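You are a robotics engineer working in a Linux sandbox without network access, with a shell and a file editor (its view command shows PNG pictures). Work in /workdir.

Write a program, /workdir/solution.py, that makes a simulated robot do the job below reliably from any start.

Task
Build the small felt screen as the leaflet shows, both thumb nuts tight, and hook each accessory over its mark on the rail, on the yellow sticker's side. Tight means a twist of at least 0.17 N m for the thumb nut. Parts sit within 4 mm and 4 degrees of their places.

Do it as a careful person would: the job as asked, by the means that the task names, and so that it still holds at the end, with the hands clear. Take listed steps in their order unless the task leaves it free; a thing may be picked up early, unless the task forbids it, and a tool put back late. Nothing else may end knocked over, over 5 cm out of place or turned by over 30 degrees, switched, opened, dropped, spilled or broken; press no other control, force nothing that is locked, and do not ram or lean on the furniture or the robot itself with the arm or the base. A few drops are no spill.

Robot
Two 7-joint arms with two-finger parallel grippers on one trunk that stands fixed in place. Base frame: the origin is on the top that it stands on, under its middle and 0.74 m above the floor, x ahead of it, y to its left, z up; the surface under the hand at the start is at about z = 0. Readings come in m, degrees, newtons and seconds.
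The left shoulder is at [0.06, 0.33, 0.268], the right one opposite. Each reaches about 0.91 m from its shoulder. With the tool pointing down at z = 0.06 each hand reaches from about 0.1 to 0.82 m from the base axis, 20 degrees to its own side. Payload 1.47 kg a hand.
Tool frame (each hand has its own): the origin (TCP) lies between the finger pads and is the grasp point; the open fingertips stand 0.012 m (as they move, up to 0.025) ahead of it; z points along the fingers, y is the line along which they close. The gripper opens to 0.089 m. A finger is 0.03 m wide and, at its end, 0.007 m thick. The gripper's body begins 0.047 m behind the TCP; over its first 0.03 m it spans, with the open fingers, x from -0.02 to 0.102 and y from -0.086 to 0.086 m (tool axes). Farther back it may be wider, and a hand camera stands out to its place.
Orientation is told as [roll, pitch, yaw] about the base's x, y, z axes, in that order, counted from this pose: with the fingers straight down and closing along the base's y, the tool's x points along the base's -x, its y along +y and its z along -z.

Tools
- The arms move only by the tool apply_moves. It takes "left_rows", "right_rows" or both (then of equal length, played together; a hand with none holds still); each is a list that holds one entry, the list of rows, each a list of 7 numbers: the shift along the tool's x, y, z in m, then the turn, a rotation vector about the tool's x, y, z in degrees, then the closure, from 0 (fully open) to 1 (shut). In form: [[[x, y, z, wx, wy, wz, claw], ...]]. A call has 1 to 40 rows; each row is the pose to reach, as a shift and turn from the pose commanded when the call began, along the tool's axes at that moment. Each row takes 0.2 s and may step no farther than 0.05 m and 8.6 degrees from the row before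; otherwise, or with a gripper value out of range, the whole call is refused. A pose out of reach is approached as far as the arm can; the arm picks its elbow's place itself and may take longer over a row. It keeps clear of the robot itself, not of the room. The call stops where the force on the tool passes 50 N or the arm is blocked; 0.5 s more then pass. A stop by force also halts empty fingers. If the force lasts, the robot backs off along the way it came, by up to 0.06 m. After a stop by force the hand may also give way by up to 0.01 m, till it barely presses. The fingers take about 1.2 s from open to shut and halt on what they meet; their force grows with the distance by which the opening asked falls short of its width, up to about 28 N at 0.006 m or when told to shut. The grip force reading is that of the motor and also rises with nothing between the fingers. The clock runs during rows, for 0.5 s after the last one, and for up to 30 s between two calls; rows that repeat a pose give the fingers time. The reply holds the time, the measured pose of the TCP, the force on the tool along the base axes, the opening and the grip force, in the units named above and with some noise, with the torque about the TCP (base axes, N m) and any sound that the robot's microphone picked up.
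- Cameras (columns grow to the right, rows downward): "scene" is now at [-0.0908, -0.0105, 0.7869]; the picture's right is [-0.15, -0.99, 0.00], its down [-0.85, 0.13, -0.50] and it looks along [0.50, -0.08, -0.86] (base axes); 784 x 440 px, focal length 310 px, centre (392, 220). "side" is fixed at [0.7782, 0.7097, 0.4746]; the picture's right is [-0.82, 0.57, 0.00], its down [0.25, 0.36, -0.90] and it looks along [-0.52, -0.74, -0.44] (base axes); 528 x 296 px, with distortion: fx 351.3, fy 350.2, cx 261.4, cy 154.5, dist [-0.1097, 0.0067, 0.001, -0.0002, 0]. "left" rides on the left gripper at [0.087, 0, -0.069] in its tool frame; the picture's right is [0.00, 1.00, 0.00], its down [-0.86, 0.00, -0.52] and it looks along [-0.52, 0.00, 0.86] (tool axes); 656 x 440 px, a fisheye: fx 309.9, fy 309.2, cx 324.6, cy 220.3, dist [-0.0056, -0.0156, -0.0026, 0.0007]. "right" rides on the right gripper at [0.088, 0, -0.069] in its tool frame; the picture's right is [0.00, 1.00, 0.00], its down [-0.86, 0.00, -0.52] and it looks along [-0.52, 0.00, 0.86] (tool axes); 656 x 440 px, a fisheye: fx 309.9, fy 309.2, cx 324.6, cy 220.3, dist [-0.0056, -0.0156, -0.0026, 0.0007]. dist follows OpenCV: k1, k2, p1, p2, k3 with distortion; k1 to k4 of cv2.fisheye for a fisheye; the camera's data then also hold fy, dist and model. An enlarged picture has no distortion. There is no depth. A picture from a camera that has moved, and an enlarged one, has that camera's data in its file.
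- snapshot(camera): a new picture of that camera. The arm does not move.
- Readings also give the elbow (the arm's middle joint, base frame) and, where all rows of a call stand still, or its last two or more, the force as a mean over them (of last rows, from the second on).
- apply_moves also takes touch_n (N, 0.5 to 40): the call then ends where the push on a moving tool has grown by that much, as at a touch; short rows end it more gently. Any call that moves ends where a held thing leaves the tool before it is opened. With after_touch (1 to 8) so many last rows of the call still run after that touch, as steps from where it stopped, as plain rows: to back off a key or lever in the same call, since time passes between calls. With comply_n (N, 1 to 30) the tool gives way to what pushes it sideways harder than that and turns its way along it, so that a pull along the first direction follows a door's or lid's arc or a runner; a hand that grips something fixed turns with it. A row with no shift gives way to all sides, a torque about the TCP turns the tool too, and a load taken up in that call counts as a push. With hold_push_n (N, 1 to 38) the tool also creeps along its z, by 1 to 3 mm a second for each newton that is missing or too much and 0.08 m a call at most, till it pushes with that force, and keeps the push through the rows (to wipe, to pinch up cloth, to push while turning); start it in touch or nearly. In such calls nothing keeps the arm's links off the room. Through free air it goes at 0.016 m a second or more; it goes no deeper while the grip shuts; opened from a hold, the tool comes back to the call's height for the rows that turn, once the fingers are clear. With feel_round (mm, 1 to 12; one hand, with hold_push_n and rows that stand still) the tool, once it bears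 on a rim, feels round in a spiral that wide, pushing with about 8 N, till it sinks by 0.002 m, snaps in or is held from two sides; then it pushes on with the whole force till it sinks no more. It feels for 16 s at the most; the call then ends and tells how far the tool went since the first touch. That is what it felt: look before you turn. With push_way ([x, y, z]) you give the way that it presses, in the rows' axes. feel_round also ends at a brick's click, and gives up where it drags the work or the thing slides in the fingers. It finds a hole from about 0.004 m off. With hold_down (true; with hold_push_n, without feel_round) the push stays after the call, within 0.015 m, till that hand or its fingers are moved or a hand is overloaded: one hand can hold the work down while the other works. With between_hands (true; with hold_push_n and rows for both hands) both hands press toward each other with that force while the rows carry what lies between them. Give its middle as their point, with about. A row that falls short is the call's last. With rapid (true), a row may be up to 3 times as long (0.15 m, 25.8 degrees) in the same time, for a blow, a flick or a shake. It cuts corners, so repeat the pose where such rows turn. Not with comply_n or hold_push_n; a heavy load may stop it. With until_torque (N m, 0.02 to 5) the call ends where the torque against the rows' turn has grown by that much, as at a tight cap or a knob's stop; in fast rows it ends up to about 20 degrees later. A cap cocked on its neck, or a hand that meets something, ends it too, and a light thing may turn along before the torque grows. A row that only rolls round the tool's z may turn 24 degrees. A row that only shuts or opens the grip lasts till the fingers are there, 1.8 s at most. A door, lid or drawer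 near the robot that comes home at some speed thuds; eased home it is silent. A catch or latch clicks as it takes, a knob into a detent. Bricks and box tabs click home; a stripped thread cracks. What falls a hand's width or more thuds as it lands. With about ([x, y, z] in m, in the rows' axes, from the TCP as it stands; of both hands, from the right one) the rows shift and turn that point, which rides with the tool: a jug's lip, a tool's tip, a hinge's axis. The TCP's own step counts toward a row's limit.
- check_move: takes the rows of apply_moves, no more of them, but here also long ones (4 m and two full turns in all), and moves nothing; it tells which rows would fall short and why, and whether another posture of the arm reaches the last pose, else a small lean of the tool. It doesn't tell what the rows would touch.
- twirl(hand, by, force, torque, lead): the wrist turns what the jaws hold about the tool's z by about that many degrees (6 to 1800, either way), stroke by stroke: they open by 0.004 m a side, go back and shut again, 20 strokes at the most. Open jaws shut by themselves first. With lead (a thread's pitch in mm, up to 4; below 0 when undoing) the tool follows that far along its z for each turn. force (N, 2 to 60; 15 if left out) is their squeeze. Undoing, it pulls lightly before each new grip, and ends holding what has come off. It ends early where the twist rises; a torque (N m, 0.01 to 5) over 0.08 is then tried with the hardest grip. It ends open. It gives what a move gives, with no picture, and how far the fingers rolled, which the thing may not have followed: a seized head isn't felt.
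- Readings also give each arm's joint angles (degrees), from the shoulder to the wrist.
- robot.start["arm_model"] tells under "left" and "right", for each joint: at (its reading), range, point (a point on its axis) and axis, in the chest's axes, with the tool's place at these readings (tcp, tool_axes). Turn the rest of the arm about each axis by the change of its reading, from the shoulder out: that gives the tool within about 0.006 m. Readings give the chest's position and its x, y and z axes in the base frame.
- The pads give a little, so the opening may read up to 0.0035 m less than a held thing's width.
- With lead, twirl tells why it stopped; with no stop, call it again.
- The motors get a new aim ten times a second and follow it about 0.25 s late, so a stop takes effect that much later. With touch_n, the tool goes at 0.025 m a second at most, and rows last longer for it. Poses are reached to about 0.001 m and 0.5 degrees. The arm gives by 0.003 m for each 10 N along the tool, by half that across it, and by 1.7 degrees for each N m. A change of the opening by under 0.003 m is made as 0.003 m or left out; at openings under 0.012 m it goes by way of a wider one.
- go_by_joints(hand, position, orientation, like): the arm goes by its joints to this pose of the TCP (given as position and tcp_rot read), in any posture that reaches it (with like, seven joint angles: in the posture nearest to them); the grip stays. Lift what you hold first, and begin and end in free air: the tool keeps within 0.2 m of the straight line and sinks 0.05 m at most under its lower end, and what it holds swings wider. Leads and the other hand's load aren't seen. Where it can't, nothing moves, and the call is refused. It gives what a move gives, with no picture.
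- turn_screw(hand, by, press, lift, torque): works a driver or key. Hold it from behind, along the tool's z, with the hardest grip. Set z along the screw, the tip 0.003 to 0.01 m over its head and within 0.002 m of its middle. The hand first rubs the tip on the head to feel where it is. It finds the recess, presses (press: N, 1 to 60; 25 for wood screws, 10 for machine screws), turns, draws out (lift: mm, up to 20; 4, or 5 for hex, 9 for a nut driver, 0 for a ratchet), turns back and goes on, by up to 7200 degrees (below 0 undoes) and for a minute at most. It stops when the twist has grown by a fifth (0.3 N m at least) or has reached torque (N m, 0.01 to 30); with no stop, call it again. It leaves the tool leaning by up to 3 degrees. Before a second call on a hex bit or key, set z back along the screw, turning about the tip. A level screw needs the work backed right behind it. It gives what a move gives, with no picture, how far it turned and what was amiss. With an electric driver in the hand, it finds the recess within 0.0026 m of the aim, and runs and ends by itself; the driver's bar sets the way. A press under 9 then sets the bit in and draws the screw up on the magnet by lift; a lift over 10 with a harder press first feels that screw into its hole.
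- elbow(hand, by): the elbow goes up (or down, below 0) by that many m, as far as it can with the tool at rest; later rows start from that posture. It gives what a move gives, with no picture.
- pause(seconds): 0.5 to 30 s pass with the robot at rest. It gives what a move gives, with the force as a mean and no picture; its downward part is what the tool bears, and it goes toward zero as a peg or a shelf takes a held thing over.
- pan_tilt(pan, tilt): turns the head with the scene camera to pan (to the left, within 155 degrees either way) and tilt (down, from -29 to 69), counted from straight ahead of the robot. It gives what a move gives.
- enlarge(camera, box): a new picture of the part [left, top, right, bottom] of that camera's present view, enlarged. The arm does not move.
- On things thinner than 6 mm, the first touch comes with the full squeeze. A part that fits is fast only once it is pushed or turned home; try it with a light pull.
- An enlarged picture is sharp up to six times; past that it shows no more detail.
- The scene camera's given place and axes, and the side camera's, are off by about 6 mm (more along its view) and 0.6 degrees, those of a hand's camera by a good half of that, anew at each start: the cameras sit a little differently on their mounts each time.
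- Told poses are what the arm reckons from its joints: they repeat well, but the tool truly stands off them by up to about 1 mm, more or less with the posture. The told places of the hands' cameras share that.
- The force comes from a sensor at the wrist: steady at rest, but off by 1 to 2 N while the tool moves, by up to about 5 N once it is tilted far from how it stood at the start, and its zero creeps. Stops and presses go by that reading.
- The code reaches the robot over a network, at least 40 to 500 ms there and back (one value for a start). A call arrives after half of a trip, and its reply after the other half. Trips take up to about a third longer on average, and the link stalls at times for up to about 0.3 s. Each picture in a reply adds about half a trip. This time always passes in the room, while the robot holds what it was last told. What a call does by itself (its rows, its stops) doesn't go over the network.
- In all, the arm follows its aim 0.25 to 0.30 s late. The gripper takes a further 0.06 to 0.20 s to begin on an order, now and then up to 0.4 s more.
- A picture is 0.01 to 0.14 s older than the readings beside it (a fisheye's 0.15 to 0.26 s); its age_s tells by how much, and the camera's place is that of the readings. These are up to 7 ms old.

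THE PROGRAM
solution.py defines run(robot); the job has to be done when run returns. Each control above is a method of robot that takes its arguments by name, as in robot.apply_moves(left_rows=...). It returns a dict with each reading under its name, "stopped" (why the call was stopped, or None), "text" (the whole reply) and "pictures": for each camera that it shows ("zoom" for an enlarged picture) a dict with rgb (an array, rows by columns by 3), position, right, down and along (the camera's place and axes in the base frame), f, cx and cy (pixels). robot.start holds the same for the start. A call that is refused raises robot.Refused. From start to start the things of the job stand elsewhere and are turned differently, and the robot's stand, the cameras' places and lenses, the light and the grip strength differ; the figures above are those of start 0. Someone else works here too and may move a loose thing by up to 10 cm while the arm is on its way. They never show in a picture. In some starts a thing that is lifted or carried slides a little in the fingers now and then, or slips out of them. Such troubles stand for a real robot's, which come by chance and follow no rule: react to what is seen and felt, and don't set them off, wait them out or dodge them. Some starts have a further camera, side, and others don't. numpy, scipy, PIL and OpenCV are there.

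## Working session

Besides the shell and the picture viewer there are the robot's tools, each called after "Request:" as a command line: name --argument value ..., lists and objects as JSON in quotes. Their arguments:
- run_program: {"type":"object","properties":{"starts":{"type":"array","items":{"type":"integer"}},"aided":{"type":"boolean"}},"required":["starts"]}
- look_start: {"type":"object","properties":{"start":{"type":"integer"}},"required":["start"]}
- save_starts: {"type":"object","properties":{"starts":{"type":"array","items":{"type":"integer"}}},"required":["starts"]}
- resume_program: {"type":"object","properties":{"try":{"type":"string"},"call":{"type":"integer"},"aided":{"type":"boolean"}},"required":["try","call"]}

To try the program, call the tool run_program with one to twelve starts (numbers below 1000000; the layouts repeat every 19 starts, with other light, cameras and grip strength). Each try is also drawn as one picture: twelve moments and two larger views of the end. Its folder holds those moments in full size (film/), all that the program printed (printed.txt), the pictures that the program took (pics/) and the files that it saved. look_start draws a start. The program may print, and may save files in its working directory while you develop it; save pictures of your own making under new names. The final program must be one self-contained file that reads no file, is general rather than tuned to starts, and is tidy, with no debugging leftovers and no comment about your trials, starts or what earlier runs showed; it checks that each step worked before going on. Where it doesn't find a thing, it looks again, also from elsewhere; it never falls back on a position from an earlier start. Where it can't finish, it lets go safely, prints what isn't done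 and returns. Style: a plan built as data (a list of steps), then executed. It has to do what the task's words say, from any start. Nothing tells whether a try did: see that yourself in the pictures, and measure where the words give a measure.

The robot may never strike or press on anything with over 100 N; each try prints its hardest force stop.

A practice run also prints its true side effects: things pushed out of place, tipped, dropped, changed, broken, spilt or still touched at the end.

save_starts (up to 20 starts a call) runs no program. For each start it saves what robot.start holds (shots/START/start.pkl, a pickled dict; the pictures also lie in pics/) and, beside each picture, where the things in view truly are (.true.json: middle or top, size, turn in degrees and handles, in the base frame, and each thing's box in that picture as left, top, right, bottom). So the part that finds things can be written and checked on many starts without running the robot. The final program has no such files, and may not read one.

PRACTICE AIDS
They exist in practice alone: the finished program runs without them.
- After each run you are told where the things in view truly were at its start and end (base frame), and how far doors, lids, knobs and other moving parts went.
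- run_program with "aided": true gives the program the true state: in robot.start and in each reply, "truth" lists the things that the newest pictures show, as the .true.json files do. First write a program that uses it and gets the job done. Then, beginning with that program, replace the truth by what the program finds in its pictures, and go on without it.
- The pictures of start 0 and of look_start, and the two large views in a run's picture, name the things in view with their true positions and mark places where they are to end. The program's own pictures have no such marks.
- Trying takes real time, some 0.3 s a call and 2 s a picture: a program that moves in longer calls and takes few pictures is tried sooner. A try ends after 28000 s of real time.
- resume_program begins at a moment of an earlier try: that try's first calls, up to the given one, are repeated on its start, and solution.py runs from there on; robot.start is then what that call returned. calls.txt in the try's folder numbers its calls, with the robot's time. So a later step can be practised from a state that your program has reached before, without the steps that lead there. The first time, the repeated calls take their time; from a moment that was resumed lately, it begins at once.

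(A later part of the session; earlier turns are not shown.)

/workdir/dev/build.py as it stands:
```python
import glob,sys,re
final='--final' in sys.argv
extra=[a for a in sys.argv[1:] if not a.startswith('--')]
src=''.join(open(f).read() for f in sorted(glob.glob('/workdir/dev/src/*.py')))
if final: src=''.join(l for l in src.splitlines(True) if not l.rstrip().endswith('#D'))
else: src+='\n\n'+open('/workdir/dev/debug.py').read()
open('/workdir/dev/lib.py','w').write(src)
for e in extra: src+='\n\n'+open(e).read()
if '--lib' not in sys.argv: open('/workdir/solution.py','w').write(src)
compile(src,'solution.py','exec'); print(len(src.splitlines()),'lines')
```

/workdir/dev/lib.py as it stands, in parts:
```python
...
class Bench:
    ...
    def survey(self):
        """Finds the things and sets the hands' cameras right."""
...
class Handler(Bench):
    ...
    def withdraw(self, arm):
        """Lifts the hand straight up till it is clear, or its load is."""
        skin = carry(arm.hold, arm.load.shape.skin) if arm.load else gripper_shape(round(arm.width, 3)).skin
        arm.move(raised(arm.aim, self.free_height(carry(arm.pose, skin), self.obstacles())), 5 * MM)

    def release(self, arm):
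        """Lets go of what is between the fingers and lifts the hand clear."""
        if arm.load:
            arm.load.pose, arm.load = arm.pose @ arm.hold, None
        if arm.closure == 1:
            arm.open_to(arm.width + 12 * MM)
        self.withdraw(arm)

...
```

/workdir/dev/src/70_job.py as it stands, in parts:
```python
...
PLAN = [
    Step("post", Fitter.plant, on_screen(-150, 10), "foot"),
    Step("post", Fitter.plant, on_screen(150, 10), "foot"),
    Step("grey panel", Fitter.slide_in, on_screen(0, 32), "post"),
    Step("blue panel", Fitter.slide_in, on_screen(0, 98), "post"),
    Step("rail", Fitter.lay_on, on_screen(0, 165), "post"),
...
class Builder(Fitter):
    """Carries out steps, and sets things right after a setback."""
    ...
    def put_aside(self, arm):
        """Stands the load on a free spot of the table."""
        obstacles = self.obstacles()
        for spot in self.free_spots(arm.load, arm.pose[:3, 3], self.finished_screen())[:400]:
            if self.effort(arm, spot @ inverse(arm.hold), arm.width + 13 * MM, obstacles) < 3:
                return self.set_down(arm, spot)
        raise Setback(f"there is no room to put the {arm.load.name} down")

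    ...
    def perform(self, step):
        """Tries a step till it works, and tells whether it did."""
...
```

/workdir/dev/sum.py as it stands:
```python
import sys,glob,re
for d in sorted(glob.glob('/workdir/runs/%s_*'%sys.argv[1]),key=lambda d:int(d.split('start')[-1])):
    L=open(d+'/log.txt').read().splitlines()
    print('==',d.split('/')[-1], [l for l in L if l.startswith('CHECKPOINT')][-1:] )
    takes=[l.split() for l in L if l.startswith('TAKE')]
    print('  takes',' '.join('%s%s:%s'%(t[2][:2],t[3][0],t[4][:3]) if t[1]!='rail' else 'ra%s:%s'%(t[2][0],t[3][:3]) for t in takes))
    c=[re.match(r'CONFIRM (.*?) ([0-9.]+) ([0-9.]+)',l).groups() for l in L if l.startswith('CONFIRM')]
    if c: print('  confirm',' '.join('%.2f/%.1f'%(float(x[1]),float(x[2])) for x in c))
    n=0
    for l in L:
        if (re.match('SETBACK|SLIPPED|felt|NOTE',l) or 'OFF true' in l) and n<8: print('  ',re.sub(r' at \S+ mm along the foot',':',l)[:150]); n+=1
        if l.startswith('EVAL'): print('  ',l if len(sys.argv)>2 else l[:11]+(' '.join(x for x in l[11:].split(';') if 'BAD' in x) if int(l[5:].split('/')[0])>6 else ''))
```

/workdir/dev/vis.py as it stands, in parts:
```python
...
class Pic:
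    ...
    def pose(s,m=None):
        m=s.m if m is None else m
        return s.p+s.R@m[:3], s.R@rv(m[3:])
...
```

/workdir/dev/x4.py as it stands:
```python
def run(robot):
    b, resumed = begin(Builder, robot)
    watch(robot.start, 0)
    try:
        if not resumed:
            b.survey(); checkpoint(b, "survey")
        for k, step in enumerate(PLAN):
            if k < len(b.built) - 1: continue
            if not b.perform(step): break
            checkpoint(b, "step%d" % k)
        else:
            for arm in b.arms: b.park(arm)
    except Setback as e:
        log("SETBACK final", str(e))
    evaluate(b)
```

```bash
cd /workdir; cat > dev/src/80_run.py <<'EOF'

    def finish(self):
        """Frees both hands and takes them out of the way."""
        for arm in self.arms:
            for action in (self.free_hand, self.park):
                try:
                    action(arm)
                except Setback as setback:
                    print(setback)

    def free_hand(self, arm):
        if arm.load:
            self.withdraw(arm)
            self.put_aside(arm)
        elif arm.pose[2, 3] < 0.3:
            self.release(arm)


def run(robot):
    builder, to_do = Builder(robot), list(PLAN)
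    try:
        builder.survey()
        while to_do and builder.perform(to_do[0]):
            to_do.pop(0)
    except Setback as setback:
        print(setback)
    builder.finish()
    for step in to_do:
        print(f"not done: {step}")
EOF
tail -c 200 dev/src/70_job.py | cat -A | tail -3; python3 dev/build.py dev/x4.py; cat dev/resume.txt
```

```text
                if not isinstance(setback, Mishap):$
                    self.bear_grudge()$
        return False$
1879 lines
```

Request:
run_program --starts '[9,11,12,13,14,15,16,17,18]' --aided true

```text
start 9: the program ran to its end; ended at 1513 s after 620 calls; force stops 0; side effects: none; picture: runs/026_start9/film.png
truly, at the start (base frame, m): screen foot middle [0.236, -0.055, 0.016], turned -120.0 degrees; grooved post middle [0.355, -0.441, 0.101], turned -114.0 degrees; grooved post middle [0.419, -0.47, 0.101], turned -114.0 degrees; grey felt panel middle [0.392, -0.334, 0.045], turned -10.0 degrees; blue felt panel middle [0.4, -0.287, 0.045], turned -10.0 degrees; top rail middle [0.468, -0.061, 0.007], turned -108.0 degrees; pen cup middle [0.511, 0.343, 0.047], turned 125.0 degrees; card pocket middle [0.27, 0.27, 0.034], turned -33.0 degrees; clip dish middle [0.179, 0.376, 0.027], turned -3.0 degrees; headset hook middle [0.42, 0.193, 0.037], turned -166.0 degrees; thumb nut middle [0.231, 0.172, 0.011], turned -177.0 degrees; thumb nut middle [0.123, 0.191, 0.011], turned -63.0 degrees; leaflet middle [0.667, 0.0, 0.133], turned -88.0 degrees; panel holder middle [0.396, -0.311, 0.014], turned -100.0 degrees
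truly, at the end (base frame, m): screen foot middle [0.236, -0.055, 0.016], turned -120.0 degrees; grooved post middle [0.172, -0.191, 0.099], turned 59.0 degrees; grooved post middle [0.322, 0.068, 0.099], turned 59.0 degrees; grey felt panel middle [0.247, -0.061, 0.065], turned 60.0 degrees; blue felt panel middle [0.247, -0.061, 0.131], turned 60.0 degrees; top rail middle [0.248, -0.062, 0.172], turned 60.0 degrees; pen cup middle [0.278, 0.028, 0.135], turned -120.0 degrees; card pocket middle [0.25, -0.029, 0.148], turned -120.0 degrees; clip dish middle [0.211, -0.08, 0.155], turned -120.0 degrees; headset hook middle [0.181, -0.134, 0.145], turned -120.0 degrees; thumb nut middle [0.322, 0.068, 0.19], turned 41.0 degrees; thumb nut middle [0.172, -0.191, 0.19], turned 133.0 degrees

start 11: the program ran to its end; ended at 1329 s after 571 calls; force stops 0; side effects: none; picture: runs/026_start11/film.png
truly, at the start (base frame, m): screen foot middle [0.371, -0.044, 0.016], turned -91.0 degrees; grooved post middle [0.227, -0.447, 0.101], turned -56.0 degrees; grooved post middle [0.285, -0.407, 0.101], turned -56.0 degrees; grey felt panel middle [0.502, -0.338, 0.045], turned 22.0 degrees; blue felt panel middle [0.484, -0.294, 0.045], turned 22.0 degrees; top rail middle [0.499, 0.052, 0.007], turned 81.0 degrees; pen cup middle [0.214, 0.353, 0.047], turned -88.0 degrees; card pocket middle [0.342, 0.219, 0.034], turned 137.0 degrees; clip dish middle [0.517, 0.292, 0.027], turned -123.0 degrees; headset hook middle [0.228, -0.096, 0.037], turned -123.0 degrees; thumb nut middle [0.086, 0.129, 0.011], turned -158.0 degrees; thumb nut middle [0.325, 0.305, 0.011], turned -59.0 degrees; panel holder middle [0.493, -0.316, 0.014], turned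 -68.0 degrees; leaflet middle [0.656, 0.007, 0.133], turned -89.0 degrees; post holder middle [0.256, -0.427, 0.014], turned -56.0 degrees
truly, at the end (base frame, m): screen foot middle [0.371, -0.044, 0.016], turned -91.0 degrees; grooved post middle [0.38, -0.194, 0.099], turned -92.0 degrees; grooved post middle [0.387, 0.106, 0.099], turned -92.0 degrees; grey felt panel middle [0.383, -0.044, 0.065], turned -91.0 degrees; blue felt panel middle [0.383, -0.044, 0.131], turned -91.0 degrees; top rail middle [0.384, -0.044, 0.172], turned 89.0 degrees; pen cup middle [0.368, 0.053, 0.135], turned -91.0 degrees; card pocket middle [0.371, -0.013, 0.148], turned -91.0 degrees; clip dish middle [0.361, -0.078, 0.155], turned -91.0 degrees; headset hook middle [0.359, -0.14, 0.145], turned -91.0 degrees; thumb nut middle [0.38, -0.194, 0.19], turned -91.0 degrees; thumb nut middle [0.387, 0.106, 0.19], turned 121.0 degrees

start 12: the program ran to its end; ended at 870 s after 398 calls; force stops 0; side effects: none; picture: runs/026_start12/film.png
truly, at the start (base frame, m): screen foot middle [0.18, -0.012, 0.016], turned -97.0 degrees; grooved post middle [0.428, -0.372, 0.101], turned -114.0 degrees; grooved post middle [0.492, -0.401, 0.101], turned -114.0 degrees; grey felt panel middle [0.364, -0.269, 0.045], turned -2.0 degrees; blue felt panel middle [0.365, -0.221, 0.045], turned -2.0 degrees; top rail middle [0.371, -0.012, 0.007], turned -92.0 degrees; pen cup middle [0.281, 0.227, 0.047], turned -44.0 degrees; card pocket middle [0.394, 0.224, 0.034], turned 70.0 degrees; clip dish middle [0.335, 0.329, 0.027], turned 123.0 degrees; headset hook middle [0.499, 0.341, 0.037], turned -12.0 degrees; thumb nut middle [0.203, 0.234, 0.011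], turned -122.0 degrees; thumb nut middle [0.483, 0.089, 0.011], turned 69.0 degrees; leaflet middle [0.67, -0.061, 0.133], turned -92.0 degrees; panel holder middle [0.364, -0.245, 0.014], turned -92.0 degrees; post holder middle [0.46, -0.386, 0.014], turned -114.0 degrees
truly, at the end (base frame, m): screen foot middle [0.18, -0.012, 0.016], turned -97.0 degrees; grooved post middle [0.21, 0.135, 0.099], turned -98.0 degrees; grooved post middle [0.174, -0.163, 0.099], turned 83.0 degrees; grey felt panel middle [0.192, -0.014, 0.065], turned 83.0 degrees; blue felt panel middle [0.192, -0.014, 0.131], turned 83.0 degrees; top rail middle [0.192, -0.014, 0.172], turned 83.0 degrees; pen cup middle [0.281, 0.227, 0.047], turned -44.0 degrees; card pocket middle [0.394, 0.224, 0.034], turned 70.0 degrees; clip dish middle [0.335, 0.329, 0.027], turned 123.0 degrees; headset hook middle [0.499, 0.341, 0.037], turned -12.0 degrees; thumb nut middle [0.203, 0.234, 0.011], turned -122.0 degrees; thumb nut middle [0.21, 0.135, 0.19], turned -84.0 degrees
nut at +150 mm along the foot: the nut is out of reach
nut at +150 mm along the foot: the nut is out of reach
nut at +150 mm along the foot: the nut is out of reach
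nut at +150 mm along the foot: the nut is out of reach
nut at +150 mm along the foot: the nut is out of reach
nut at +150 mm along the foot: the nut is out of reach
nut at +150 mm along the foot: the nut is out of reach

start 13: the program ran to its end; ended at 1211 s after 570 calls; force stops 0; side effects: none; picture: runs/026_start13/film.png
truly, at the start (base frame, m): screen foot middle [0.317, -0.036, 0.016], turned 97.0 degrees; grooved post middle [0.374, -0.406, 0.101], turned -111.0 degrees; grooved post middle [0.439, -0.431, 0.101], turned -111.0 degrees; grey felt panel middle [0.339, -0.303, 0.045], turned 0.0 degrees; blue felt panel middle [0.339, -0.255, 0.045], turned 0.0 degrees; top rail middle [0.149, -0.011, 0.007], turned 78.0 degrees; pen cup middle [0.33, 0.33, 0.047], turned -125.0 degrees; card pocket middle [0.444, -0.019, 0.034], turned 168.0 degrees; clip dish middle [0.21, 0.245, 0.027], turned 39.0 degrees; headset hook middle [0.224, 0.379, 0.037], turned -147.0 degrees; thumb nut middle [0.433, 0.246, 0.011], turned -155.0 degrees; thumb nut middle [0.329, 0.251, 0.011], turned 150.0 degrees; panel holder middle [0.339, -0.279, 0.014], turned -90.0 degrees; leaflet middle [0.654, 0.002, 0.133], turned -90.0 degrees; post holder middle [0.406, -0.418, 0.014], turned -111.0 degrees
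truly, at the end (base frame, m): screen foot middle [0.317, -0.036, 0.016], turned 97.0 degrees; grooved post middle [0.322, -0.187, 0.099], turned -84.0 degrees; grooved post middle [0.287, 0.111, 0.099], turned -84.0 degrees; grey felt panel middle [0.304, -0.038, 0.065], turned 97.0 degrees; blue felt panel middle [0.304, -0.038, 0.131], turned 97.0 degrees; top rail middle [0.304, -0.039, 0.172], turned 97.0 degrees; pen cup middle [0.334, -0.133, 0.135], turned 97.0 degrees; card pocket middle [0.322, -0.067, 0.148], turned 97.0 degrees; clip dish middle [0.323, -0.004, 0.155], turned 97.0 degrees; headset hook middle [0.315, 0.058, 0.145], turned 97.0 degrees; thumb nut middle [0.322, -0.187, 0.19], turned -108.0 degrees; thumb nut middle [0.287, 0.111, 0.19], turned -46.0 degrees

start 14: the program ran to its end; ended at 1384 s after 671 calls; force stops 0; side effects: none; picture: runs/026_start14/film.png
truly, at the start (base frame, m): screen foot middle [0.313, -0.111, 0.016], turned -94.0 degrees; grooved post middle [0.228, -0.543, 0.101], turned -95.0 degrees; grooved post middle [0.298, -0.549, 0.101], turned -95.0 degrees; grey felt panel middle [0.297, -0.461, 0.045], turned -12.0 degrees; blue felt panel middle [0.307, -0.414, 0.045], turned -12.0 degrees; top rail middle [0.457, -0.132, 0.007], turned -76.0 degrees; pen cup middle [0.181, 0.286, 0.047], turned 136.0 degrees; card pocket middle [0.47, 0.302, 0.034], turned 88.0 degrees; clip dish middle [0.372, 0.255, 0.027], turned 66.0 degrees; headset hook middle [0.299, 0.141, 0.037], turned -34.0 degrees; thumb nut middle [0.176, -0.036, 0.011], turned 47.0 degrees; thumb nut middle [0.171, 0.197, 0.011], turned -97.0 degrees; leaflet middle [0.643, 0.0, 0.133], turned -86.0 degrees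; panel holder middle [0.302, -0.437, 0.014], turned -102.0 degrees; post holder middle [0.263, -0.546, 0.014], turned -95.0 degrees
truly, at the end (base frame, m): screen foot middle [0.313, -0.111, 0.016], turned -94.0 degrees; grooved post middle [0.317, -0.261, 0.099], turned 86.0 degrees; grooved post middle [0.336, 0.038, 0.099], turned 86.0 degrees; grey felt panel middle [0.326, -0.111, 0.065], turned -94.0 degrees; blue felt panel middle [0.326, -0.111, 0.131], turned -94.0 degrees; top rail middle [0.328, -0.112, 0.172], turned -94.0 degrees; pen cup middle [0.315, -0.012, 0.135], turned -94.0 degrees; card pocket middle [0.315, -0.077, 0.148], turned -94.0 degrees; clip dish middle [0.303, -0.145, 0.155], turned -94.0 degrees; headset hook middle [0.299, -0.206, 0.145], turned -94.0 degrees; thumb nut middle [0.337, 0.038, 0.19], turned -100.0 degrees; thumb nut middle [0.318, -0.261, 0.19], turned -20.0 degrees; post holder middle [0.263, -0.546, 0.014], turned -95.0 degrees
clip dish at +32 mm along the foot: the clip dish is not where it was

start 15: the program ran to its end; ended at 437 s after 221 calls; force stops 0; side effects: none; picture: runs/026_start15/film.png
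truly, at the start (base frame, m): screen foot middle [0.302, -0.214, 0.016], turned -86.0 degrees; grooved post middle [0.241, -0.636, 0.101], turned -107.0 degrees; grooved post middle [0.308, -0.657, 0.101], turned -107.0 degrees; grey felt panel middle [0.445, -0.532, 0.045], turned -4.0 degrees; blue felt panel middle [0.449, -0.484, 0.045], turned -4.0 degrees; top rail middle [0.422, -0.259, 0.007], turned -90.0 degrees; pen cup middle [0.421, 0.028, 0.047], turned -171.0 degrees; card pocket middle [0.487, -0.066, 0.034], turned -42.0 degrees; clip dish middle [0.092, -0.148, 0.027], turned 128.0 degrees; headset hook middle [0.151, 0.059, 0.037], turned -135.0 degrees; thumb nut middle [0.334, 0.009, 0.011], turned 118.0 degrees; thumb nut middle [0.398, -0.045, 0.011], turned 14.0 degrees; panel holder middle [0.447, -0.508, 0.014], turned -94.0 degrees; leaflet middle [0.672, -0.235, 0.133], turned -90.0 degrees; post holder middle [0.275, -0.647, 0.014], turned -107.0 degrees
truly, at the end (base frame, m): screen foot middle [0.302, -0.214, 0.016], turned -86.0 degrees; grooved post middle [0.246, -0.624, 0.101], turned -120.0 degrees; grooved post middle [0.307, -0.659, 0.101], turned -124.0 degrees; grey felt panel middle [0.445, -0.532, 0.045], turned -4.0 degrees; blue felt panel middle [0.449, -0.484, 0.045], turned -4.0 degrees; top rail middle [0.422, -0.259, 0.007], turned -90.0 degrees; pen cup middle [0.421, 0.028, 0.047], turned -171.0 degrees; card pocket middle [0.487, -0.066, 0.034], turned -42.0 degrees; clip dish middle [0.092, -0.148, 0.027], turned 128.0 degrees; headset hook middle [0.151, 0.059, 0.037], turned -135.0 degrees; thumb nut middle [0.334, 0.009, 0.011], turned 118.0 degrees; thumb nut middle [0.398, -0.045, 0.011], turned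 14.0 degrees; post holder middle [0.277, -0.641, 0.014], turned -120.0 degrees
post at -150 mm along the foot: the grip on the first post failed
post at -150 mm along the foot: the second post is not where it was
post at -150 mm along the foot: the first post is not where it was
post at -150 mm along the foot: the post is out of reach
post at -150 mm along the foot: the post is out of reach
post at -150 mm along the foot: the post is out of reach
post at -150 mm along the foot: the post is out of reach

start 16: the program ran to its end; ended at 1374 s after 630 calls; force stops 0; side effects: none; picture: runs/026_start16/film.png
truly, at the start (base frame, m): screen foot middle [0.32, 0.018, 0.016], turned -88.0 degrees; grooved post middle [0.392, -0.386, 0.101], turned -58.0 degrees; grooved post middle [0.451, -0.349, 0.101], turned -58.0 degrees; grey felt panel middle [0.33, -0.256, 0.045], turned 8.0 degrees; blue felt panel middle [0.324, -0.209, 0.045], turned 8.0 degrees; top rail middle [0.415, 0.092, 0.007], turned -89.0 degrees; pen cup middle [0.406, 0.483, 0.047], turned -101.0 degrees; card pocket middle [0.246, 0.327, 0.034], turned -58.0 degrees; clip dish middle [0.433, 0.355, 0.027], turned -70.0 degrees; headset hook middle [0.572, 0.337, 0.037], turned -17.0 degrees; thumb nut middle [0.154, -0.045, 0.011], turned 75.0 degrees; thumb nut middle [0.223, -0.104, 0.011], turned -126.0 degrees; leaflet middle [0.584, 0.013, 0.133], turned -89.0 degrees; panel holder middle [0.327, -0.232, 0.014], turned -82.0 degrees; post holder middle [0.421, -0.368, 0.014], turned -58.0 degrees
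truly, at the end (base frame, m): screen foot middle [0.32, 0.018, 0.016], turned -88.0 degrees; grooved post middle [0.338, -0.131, 0.099], turned 91.0 degrees; grooved post middle [0.328, 0.168, 0.099], turned 91.0 degrees; grey felt panel middle [0.333, 0.019, 0.065], turned -88.0 degrees; blue felt panel middle [0.333, 0.019, 0.131], turned -88.0 degrees; top rail middle [0.332, 0.018, 0.172], turned -88.0 degrees; pen cup middle [0.31, 0.112, 0.135], turned -88.0 degrees; card pocket middle [0.317, 0.052, 0.148], turned -88.0 degrees; clip dish middle [0.311, -0.016, 0.155], turned -88.0 degrees; headset hook middle [0.314, -0.078, 0.145], turned -88.0 degrees; thumb nut middle [0.338, -0.131, 0.19], turned -16.0 degrees; thumb nut middle [0.327, 0.168, 0.19], turned -57.0 degrees
headset hook at +96 mm along the foot: the headset hook does not go over the rail
headset hook at +96 mm along the foot: the headset hook does not go over the rail

start 17: the program ran to its end; ended at 1448 s after 686 calls; force stops 0; side effects: none; picture: runs/026_start17/film.png
truly, at the start (base frame, m): screen foot middle [0.317, 0.039, 0.016], turned -88.0 degrees; grooved post middle [0.303, -0.352, 0.101], turned -83.0 degrees; grooved post middle [0.372, -0.344, 0.101], turned -83.0 degrees; grey felt panel middle [0.309, -0.24, 0.045], turned 13.0 degrees; blue felt panel middle [0.298, -0.193, 0.045], turned 13.0 degrees; top rail middle [0.429, 0.027, 0.007], turned -94.0 degrees; pen cup middle [0.402, 0.362, 0.047], turned -116.0 degrees; card pocket middle [0.216, 0.031, 0.034], turned 175.0 degrees; clip dish middle [0.171, 0.437, 0.027], turned 176.0 degrees; headset hook middle [0.51, 0.194, 0.037], turned -17.0 degrees; thumb nut middle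 [0.132, 0.129, 0.011], turned 121.0 degrees; thumb nut middle [0.418, 0.498, 0.011], turned -5.0 degrees; panel holder middle [0.304, -0.217, 0.014], turned -77.0 degrees; leaflet middle [0.663, 0.073, 0.133], turned -91.0 degrees; post holder middle [0.338, -0.348, 0.014], turned -83.0 degrees
truly, at the end (base frame, m): screen foot middle [0.317, 0.039, 0.016], turned -88.0 degrees; grooved post middle [0.335, -0.11, 0.099], turned -89.0 degrees; grooved post middle [0.325, 0.189, 0.099], turned -89.0 degrees; grey felt panel middle [0.33, 0.04, 0.065], turned -88.0 degrees; blue felt panel middle [0.33, 0.04, 0.131], turned -88.0 degrees; top rail middle [0.331, 0.039, 0.172], turned 92.0 degrees; pen cup middle [0.309, 0.134, 0.135], turned -88.0 degrees; card pocket middle [0.315, 0.069, 0.148], turned -88.0 degrees; clip dish middle [0.309, 0.009, 0.155], turned -88.0 degrees; headset hook middle [0.312, -0.058, 0.145], turned -88.0 degrees; thumb nut middle [0.336, -0.11, 0.19], turned 166.0 degrees; thumb nut middle [0.326, 0.189, 0.19], turned 123.0 degrees
card pocket at -32 mm along the foot: the card pocket slipped out of the fingers
clip dish at +32 mm along the foot: the clip dish slipped out of the fingers
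clip dish at +32 mm along the foot: the clip dish is not where it was
clip dish at +32 mm along the foot: the grip on the clip dish failed
clip dish at +32 mm along the foot: the clip dish is not where it was

start 18: the program ran to its end; ended at 1296 s after 570 calls; force stops 0; side effects: none; picture: runs/026_start18/film.png
truly, at the start (base frame, m): screen foot middle [0.344, -0.09, 0.016], turned -96.0 degrees; grooved post middle [0.188, -0.484, 0.101], turned -83.0 degrees; grooved post middle [0.257, -0.476, 0.101], turned -83.0 degrees; grey felt panel middle [0.382, -0.363, 0.045], turned -1.0 degrees; blue felt panel middle [0.383, -0.315, 0.045], turned -1.0 degrees; top rail middle [0.199, -0.066, 0.007], turned -98.0 degrees; pen cup middle [0.4, 0.292, 0.047], turned -12.0 degrees; card pocket middle [0.179, 0.233, 0.034], turned -76.0 degrees; clip dish middle [0.47, 0.166, 0.027], turned 120.0 degrees; headset hook middle [0.274, 0.196, 0.037], turned -148.0 degrees; thumb nut middle [0.51, -0.091, 0.011], turned -23.0 degrees; thumb nut middle [0.481, 0.071, 0.011], turned -116.0 degrees; panel holder middle [0.382, -0.339, 0.014], turned -91.0 degrees; leaflet middle [0.663, -0.014, 0.133], turned -92.0 degrees
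truly, at the end (base frame, m): screen foot middle [0.344, -0.09, 0.016], turned -96.0 degrees; grooved post middle [0.341, -0.241, 0.099], turned -97.0 degrees; grooved post middle [0.373, 0.058, 0.099], turned -97.0 degrees; grey felt panel middle [0.357, -0.091, 0.065], turned -96.0 degrees; blue felt panel middle [0.357, -0.091, 0.131], turned -96.0 degrees; top rail middle [0.358, -0.091, 0.172], turned 84.0 degrees; pen cup middle [0.348, 0.003, 0.135], turned -96.0 degrees; card pocket middle [0.346, -0.061, 0.148], turned -96.0 degrees; clip dish middle [0.332, -0.119, 0.155], turned -96.0 degrees; headset hook middle [0.326, -0.184, 0.145], turned -96.0 degrees; thumb nut middle [0.342, -0.241, 0.19], turned 126.0 degrees; thumb nut middle [0.373, 0.058, 0.19], turned 41.0 degrees
```

```bash
cd /workdir; python3 dev/sum.py 026
```

```text
== 026_start9 ['CHECKPOINT step10 call 611']
  takes por:0.0 por:1.0 par:0.0 par:0.0 ral:0.5 nur:0.9 nul:2.5 nur:1.1 pol:2.4 cul:1.3 hor:1.3 dil:6.9
  confirm 0.88/0.8 0.72/0.2 0.98/0.6 0.99/0.8 0.99/0.3 0.87/0.4 0.96/0.6 0.79/1.1 0.74/0.7 0.72/0.6 0.68/1.5
   NOTE slide pen cup 16.3 (0.3 0.2 -7.1 | 0.01 -0.93 0.66) true-est 1.0 -0.5 2.3 tilt 1/0.9
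   hold 0.69 (0.0 0.1 0.1 | 0.04 -0.01 0.14) sag 0.76 OFF true-est 1.1 -0.6 2.6 tilt 1/0.2
   EVAL 10/11  BAD cup 3,3,-0 y0 t3
== 026_start11 ['CHECKPOINT step10 call 562']
  takes por:0.2 por:0.8 par:0.0 par:0.0 rar:0.5 nur:1.6 nur:2.0 nur:0.9 por:1.3 cul:4.7 hol:1.3 dil:1.8
  confirm 0.88/0.5 0.94/0.3 0.87/0.6 0.94/1.2 0.90/0.4 0.93/0.6 0.95/0.8 0.71/0.5 0.65/0.3 0.77/0.6 0.83/1.0
   NOTE slide first post 11.6 (3.5 -0.3 -4.5 | 0.22 -1.61 0.28) OFF true-est -0.2 -0.3 -6.3 tilt 0/1.6
   hold 0.84 (3.5 -0.3 -4.5 | 0.22 -1.61 0.28) sag 4.97 OFF true-est -0.2 -0.3 -6.3 tilt 0/1.6
   NOTE slide first post 15.4 (-2.8 0.1 -7.5 | 0.05 1.61 -0.11) true-est 0.4 -0.7 0.7 tilt 2/1.8
   NOTE perch (0.3 0.4 11.3 | 0.13 0.29 0.17) [0.0, 0.0, 1.2] True
   NOTE slide clip dish 14.1 (-0.8 0.2 -6.6 | 0.38 1.37 -0.26) true-est 1.4 -0.2 -1.0 tilt 0/1.4
   EVAL 11/11 
== 026_start12 ['CHECKPOINT step5 call 394']
  takes por:0.0 por:0.9 par:0.0 pal:0.0 rar:0.5 nul:0.9
  confirm 0.95/0.6 0.84/0.5 1.00/1.0 1.00/1.3 0.99/0.2 0.98/0.1
   SETBACK nut: the nut is out of reach
   SETBACK nut: the nut is out of reach
   SETBACK nut: the nut is out of reach
   SETBACK nut: the nut is out of reach
   SETBACK nut: the nut is out of reach
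   SETBACK nut: the nut is out of reach
   SETBACK nut: the nut is out of reach
   EVAL 6/11 p
== 026_start13 ['CHECKPOINT step10 call 561']
  takes por:0.0 por:0.0 par:0.3 par:4.6 rar:0.5 nul:0.9 nur:1.2 por:1.3 cul:1.3 hol:3.3 dil:5.4
  confirm 0.83/0.6 0.96/0.8 0.98/0.8 0.98/1.4 0.96/0.7 0.91/0.3 0.89/0.2 0.80/0.9 0.76/0.9 0.66/1.1 0.63/0.3
   NOTE slide clip dish 12.6 (-0.1 -0.1 -4.1 | -0.09 -0.10 0.11) OFF true-est -0.9 -0.0 4.3 tilt 1/0.4
   hold 0.55 (-0.1 -0.1 -4.1 | -0.09 -0.10 0.11) sag 4.12 OFF true-est -0.9 -0.0 4.3 tilt 1/0.4
   hold 0.64 (0.1 -0.2 -0.2 | -0.04 -0.00 0.06) sag 1.74 OFF true-est -0.8 -0.3 4.5 tilt 0/0.3
   EVAL 10/11  BAD cup -2,4,-0 y0 t4
== 026_start14 ['CHECKPOINT step10 call 662']
  takes por:0.0 por:0.0 par:0.6 par:0.8 rar:0.5 nur:0.9 nur:2.0 nur:0.9 pol:1.3 cul:4.5 hor:1.3 dil:1.3 dil:1.3
  confirm 0.85/0.6 0.68/0.2 0.96/0.6 1.00/0.6 0.99/0.3 0.90/0.3 0.94/0.5 0.73/0.9 0.56/1.6 0.68/1.6 0.68/1.9
   felt [-0.0012, -0.0009, -0.0002]
   last look 0.0 (-0.0 -0.0 0.0 | 0.00 0.00 0.00) OFF true-est 88.3 -36.7 0.3 tilt 0/0.0
   SETBACK clip dish: the clip dish is not where it was
   EVAL 9/11 p BAD cup -3,4,-0 y0 t3  BAD dish 3,3,-0 y0 t3
== 026_start15 ['CHECKPOINT survey call 127']
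  takes por:0.0 por:0.0 por:0.8
   SETBACK post: the grip on the first post failed
   last look 0.053 (0.4 0.1 0.0 | -0.00 0.01 -0.00) OFF true-est -10.0 -82.3 0.4 tilt 0/0.1
   SETBACK post: the second post is not where it was
   last look 0.23 (0.2 0.5 -0.0 | 0.01 0.00 0.00) OFF true-est -0.0 -2.6 0.6 tilt 0/0.1
   SETBACK post: the first post is not where it was
   SETBACK post: the post is out of reach
   SETBACK post: the post is out of reach
   SETBACK post: the post is out of reach
   EVAL 0/11 B
== 026_start16 ['CHECKPOINT step10 call 621']
  takes por:0.0 por:0.0 pal:0.1 pal:1.5 ral:0.5 nul:0.9 nul:0.9 por:3.3 cul:1.3 hol:1.8 hor:1.7 dil:1.3
  confirm 0.81/0.4 0.77/0.2 0.98/0.3 0.71/1.1 0.96/1.0 0.97/0.4 0.93/0.5 0.83/0.8 0.73/0.6 0.79/0.5 0.69/1.4
   NOTE perch (0.3 0.0 7.4 | -0.15 -0.00 -0.07) [-0.4, 0.2, 0.4] True
   NOTE perch (0.3 0.4 7.0 | 0.14 0.28 -0.13) [-0.6, -0.1, 0.8] True
   NOTE slide card pocket 17.0 (1.1 0.1 -3.8 | -0.01 -0.61 0.22) OFF true-est -1.6 0.4 3.9 tilt 0/0.7
   hold 0.7 (1.1 0.1 -3.8 | -0.01 -0.61 0.22) sag 4.04 OFF true-est -1.6 0.4 3.9 tilt 0/0.7
   NOTE slide pen cup 13.8 (2.3 0.7 -8.7 | 0.44 -2.03 0.19) true-est 1.5 -1.1 1.8 tilt 0/1.6
   NOTE slide headset hook 12.1 (-0.6 1.2 -7.8 | 0.62 0.51 -0.71) true-est -0.3 1.9 -2.1 tilt 7/1.1
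   hold 0.37 (-0.3 -0.0 0.0 | 0.05 -0.01 -0.08) sag 1.38 OFF true-est -0.0 1.6 -2.6 tilt 5/0.3
   hold 0.32 (-0.4 0.0 0.1 | 0.04 0.08 -0.08) sag 0.85 OFF true-est 0.4 0.7 -2.6 tilt 6/0.4
   EVAL 11/11 
== 026_start17 ['CHECKPOINT step10 call 677']
  takes por:0.0 por:0.2 pal:0.0 pal:0.8 ral:0.5 nul:0.9 nur:4.2 pol:1.3 pol:1.3 cul:1.3 hol:1.3 dil:4.3 dil:4.4 dil:3.2 dil:5.7 dil:4.1
  confirm 0.93/0.4 0.84/0.3 1.00/0.8 0.96/1.2 1.00/0.5 0.98/0.3 0.97/0.1 0.79/0.5 0.69/0.4 0.70/1.4 0.56/1.8
   NOTE perch (0.3 -0.6 4.4 | -0.41 -0.02 0.16) [-0.6, 0.2, 0.2] True
   SLIPPED card pocket after 1.9 s (216.2 15.1 27.8 | -0.00 0.10 174.44) from (216.0 15.4 0.1 | -0.00 -0.00 174.44)
   SETBACK card pocket: the card pocket slipped out of the fingers
   SLIPPED clip dish after 3.8 s (198.2 429.9 143.3 | -1.22 0.68 175.60) from (168.0 413.8 0.1 | 0.02 -0.01 175.76)
   SETBACK clip dish: the clip dish slipped out of the fingers
   SETBACK clip dish: the clip dish is not where it was
   last look 0.33 (-0.3 0.4 0.0 | -0.00 -0.00 -0.01) OFF true-est 5.7 -3.6 -0.7 tilt 56/0.0
   SETBACK clip dish: the grip on the clip dish failed
   EVAL 11/11 
== 026_start18 ['CHECKPOINT step10 call 562']
  takes por:0.1 por:0.9 par:0.0 par:1.0 ral:0.5 nur:0.9 nur:0.9 pol:4.0 cul:1.3 hor:1.3 dir:1.3
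  confirm 0.95/0.6 0.90/0.5 0.97/0.3 1.00/0.7 0.98/1.1 0.86/0.1 0.97/0.6 0.76/2.3 0.79/0.6 0.71/0.8 0.60/0.6
   felt [-0.0013, -0.0007, -0.0022]
   felt [-0.0008, 0.0018, 0.0]
   felt [-0.0024, -0.0006, -0.0036]
   NOTE slide card pocket 13.0 (0.0 0.4 -5.7 | 0.44 -0.27 -0.05) true-est 1.0 -0.4 0.4 tilt 0/0.4
   NOTE slide pen cup 13.1 (0.9 0.4 -6.2 | 0.21 -1.48 0.22) true-est 1.4 0.0 1.9 tilt 0/1.8
   hold 0.66 (-0.1 0.0 -0.0 | 0.13 0.03 0.10) sag 0.39 OFF true-est 1.0 -0.2 2.8 tilt 1/0.5
   NOTE slide clip dish 17.0 (1.5 -0.1 -2.7 | 0.12 -1.24 0.44) true-est -1.5 0.6 2.4 tilt 0/1.1
   EVAL 11/11 
```

```bash
cd /workdir; cat dev/lg.sh; grep -n "" runs/026_start15/log.txt | sed -n '/CHECKPOINT survey/,$p' | grep -v "go_by_joints" | cut -c1-170 | head -90
```

```text
#!/bin/bash
# usage: lg.sh run [from-pattern]
f=$(ls -d /workdir/runs/$1* | head -1)/log.txt
grep -vE "^  |^travel " $f | sed -E 's/stopped in row ([0-9]+) \((left|right) hand\): /STOP\1 /; s/the force on the tool changed by as much as was asked.*/touch/; s/; the commanded pose is now the measured one//; s/, /,/g' | sed -n "/${2:-.}/,\$p" | cut -c1-${3:-220}
180:CHECKPOINT survey call 127
181:TAKE first post right 0.0 (0.0 0.0 149.1 | 180.00 0.00 -90.00)
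182:  apply_moves right  (299.9 -23.9 118.7 | -179.80 -0.20 -86.30) [0.06, 0.16, -0.17] 0.0394 
183:travel right (315.1 -632.8 279.2 | -180.00 0.00 -110.17) gap 0.0531
188:  apply_moves right  (316.7 -632.4 279.0 | 179.90 0.00 -110.00) [0.1, 0.0, -0.1] 0.0394 
189:match 0.6 (307.7 -656.9 11.8 | 0.01 -0.01 -33.95) moved (4.0 8.3 -0.2 | 0.01 -0.01 -13.77)
190:travel right (307.7 -656.9 238.8 | -179.99 0.01 -123.95) gap 0.0307
192:  apply_moves right  (307.3 -656.9 239.2 | -180.00 -0.10 -123.90) [0.0, 0.2, -0.1] 0.0394 
193:last look 0.52 (0.2 0.3 0.1 | -0.03 -0.06 0.01) true-est 0.2 -0.2 0.6 tilt 0/0.1
194:  apply_moves right {'touch_n': 6} (308.3 -656.5 160.6 | 180.00 0.00 -123.90) [0.0, 0.3, 0.0] 0.0394 
195:  apply_moves right  (308.3 -656.5 161.0 | -180.00 -0.10 -123.90) [0.06, 0.15, 0.72] 0.0199 
196:SETBACK post at -150 mm along the foot the grip on the first post failed
197:  apply_moves right  (308.3 -656.6 161.0 | -180.00 -0.10 -123.90) [0.1, 0.16, 0.21] 0.0316 
198:  apply_moves right  (308.3 -656.8 231.2 | -180.00 -0.10 -123.90) [0.0, 0.1, -0.2] 0.0312 
199:TAKE second post right 0.0 (0.0 0.0 149.1 | 180.00 0.00 -90.00)
200:  apply_moves right  (308.3 -656.8 231.2 | -180.00 -0.10 -123.90) [0.07, 0.06, -0.23] 0.0398 
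201:travel right (339.2 -567.0 279.2 | -180.00 0.00 -110.17) gap 0.0249
203:  apply_moves right  (338.1 -567.4 278.7 | -179.90 0.30 -110.10) [0.1, 0.3, 0.0] 0.0398 
204: TRUE grooved post [246, -624, 101, -120, 0] call 145
205: TRUE grooved post [307, -659, 101, -124, 0] call 145
206: TRUE post holder [277, -641, 14, -120, 0] call 145
207:match 0.4 (316.4 -576.8 12.1 | 0.00 0.05 0.12) moved (-15.4 16.5 0.1 | 0.00 0.05 20.29)
208:travel right (316.5 -576.8 239.1 | 179.95 0.00 -89.88) gap 0.031
210:  apply_moves right  (316.4 -576.5 239.3 | 180.00 0.00 -89.80) [0.1, 0.2, -0.2] 0.0394 
211:last look 0.053 (0.4 0.1 0.0 | -0.00 0.01 -0.00) OFF true-est -10.0 -82.3 0.4 tilt 0/0.1
212:SETBACK post at -150 mm along the foot the second post is not where it was
213:  apply_moves right  (316.7 -576.7 269.1 | 180.00 0.00 -89.80) [0.1, 0.1, -0.2] 0.0398 
214:travel right (406.4 -530.0 400.0 | 180.00 -22.00 -30.00) gap 0.083
216:  apply_moves right  (406.4 -529.7 399.6 | 179.90 -22.00 -29.90) [0.0, 0.1, -0.2] 0.0394 
217:travel right (453.9 -260.5 400.0 | 180.00 -22.00 10.00) gap 0.1
220:  apply_moves right  (454.0 -260.6 398.9 | -179.60 -22.00 10.20) [-0.1, 0.2, -0.4] 0.0394 
221:travel right (342.8 -47.2 400.0 | 180.00 -22.00 45.00) gap 0.1
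223:  apply_moves right  (342.4 -45.9 400.0 | 180.00 -21.90 45.30) [0.2, 0.3, -0.2] 0.0394 
224:travel right (196.8 -705.9 400.0 | 180.00 -22.00 -70.00) gap 0.0654
229:  apply_moves right  (196.1 -706.1 400.7 | 179.90 -22.10 -70.10) [0.4, 0.4, -0.1] 0.0394 
230:travel left (406.4 530.0 400.0 | 180.00 -22.00 30.00) gap 0.0666
233:  apply_moves left  (407.0 530.5 400.5 | 180.00 -22.10 29.60) [-0.5, 0.4, 0.0] 0.0889 
234:travel left (453.9 260.5 400.0 | 180.00 -22.00 -10.00) gap 0.1
237:  apply_moves left  (454.4 260.4 400.6 | -179.90 -22.00 -10.00) [-0.3, 0.5, -0.1] 0.0889 
238:travel left (342.8 47.2 400.0 | 180.00 -22.00 -45.00) gap 0.1
241:  apply_moves left  (343.0 47.4 399.8 | 180.00 -22.00 -44.90) [-0.2, 0.5, -0.2] 0.0889 
242:pick out second post 0.21 (30.7 -425.6 0.0 | 0.00 0.00 -32.23)
243:TAKE first post right 0.8 (0.0 0.0 149.2 | 180.00 0.00 -0.00)
244:travel left (196.8 705.9 400.0 | 180.00 -22.00 70.00) gap 0.0653
249:  apply_moves left  (196.3 706.0 400.4 | -179.90 -22.00 70.30) [-0.7, 0.1, 0.0] 0.0889 
250:  apply_moves right  (196.3 -706.0 400.7 | -179.80 -21.90 -70.20) [0.18, 0.31, -0.17] 0.0331 
251:travel right (281.6 -635.8 279.1 | 180.00 0.00 -33.94) gap 0.0574
253:  apply_moves right  (281.6 -636.1 279.6 | 179.90 0.30 -33.80) [0.1, 0.5, -0.1] 0.0331 
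254:match 0.31 (308.0 -657.2 12.0 | -0.06 -0.06 -31.36) moved (0.2 -0.3 0.1 | -0.03 0.01 2.58)
255:travel right (308.0 -657.0 239.0 | 179.94 -0.06 -31.36) gap 0.0287
257:  apply_moves right  (308.2 -656.9 239.2 | 179.90 -0.10 -31.30) [0.1, 0.4, 0.0] 0.0331 
258:last look 0.23 (0.2 0.5 -0.0 | 0.01 0.00 0.00) OFF true-est -0.0 -2.6 0.6 tilt 0/0.1
259:SETBACK post at -150 mm along the foot the first post is not where it was
260:  apply_moves right  (306.9 -657.3 268.8 | 179.90 -0.10 -31.30) [0.1, 0.4, -0.2] 0.0335 
261:travel right (406.4 -530.0 400.0 | 180.00 -22.00 -30.00) gap 0.0574
263:  apply_moves right  (406.9 -529.6 401.0 | -179.90 -21.90 -30.10) [0.1, 0.4, -0.2] 0.0335 
264:travel right (453.9 -260.5 400.0 | 180.00 -22.00 10.00) gap 0.0574
267:  apply_moves right  (453.7 -260.6 400.1 | 179.90 -22.10 9.90) [0.0, 0.3, -0.2] 0.0335 
268:travel right (342.8 -47.2 400.0 | 180.00 -22.00 45.00) gap 0.0574
271:  apply_moves right  (342.8 -47.5 400.4 | 179.90 -22.00 45.00) [0.0, 0.6, -0.4] 0.0331 
272:travel right (196.8 -705.9 400.0 | 180.00 -22.00 -70.00) gap 0.0574
277:  apply_moves right  (196.0 -705.9 400.1 | 179.80 -21.80 -69.80) [0.1, 0.1, -0.3] 0.0331 
278:travel left (406.4 530.0 400.0 | 180.00 -22.00 30.00) gap 0.0668
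281:  apply_moves left  (406.8 530.6 400.0 | 180.00 -21.90 30.30) [-0.6, 0.4, -0.2] 0.0889 
282:travel left (453.9 260.5 400.0 | 180.00 -22.00 -10.00) gap 0.1
285:  apply_moves left  (454.5 260.4 400.1 | 179.90 -22.00 -10.30) [-0.4, 0.4, 0.0] 0.0889 
286:travel left (342.8 47.2 400.0 | 180.00 -22.00 -45.00) gap 0.1
289:  apply_moves left  (342.8 47.5 400.5 | 179.60 -22.00 -44.90) [-0.1, 0.4, 0.0] 0.0889 
290:pick out first post 0.21 (48.2 -400.8 0.0 | 0.00 0.00 -33.03)
291:SETBACK post at -150 mm along the foot the post is out of reach
292:SETBACK post at -150 mm along the foot the post is out of reach
293:SETBACK post at -150 mm along the foot the post is out of reach
294:SETBACK post at -150 mm along the foot the post is out of reach
295:EVAL 0/11 BAD post 255,-99,2 y-34 t0; BAD post 294,-41,2 y-38 t0; BAD grey 328,106,-20 y82 t0; BAD blue 280,114,-86 y82 t0; BAD rail 54,104,-165 y-4 t0; BAD cup -136,
```

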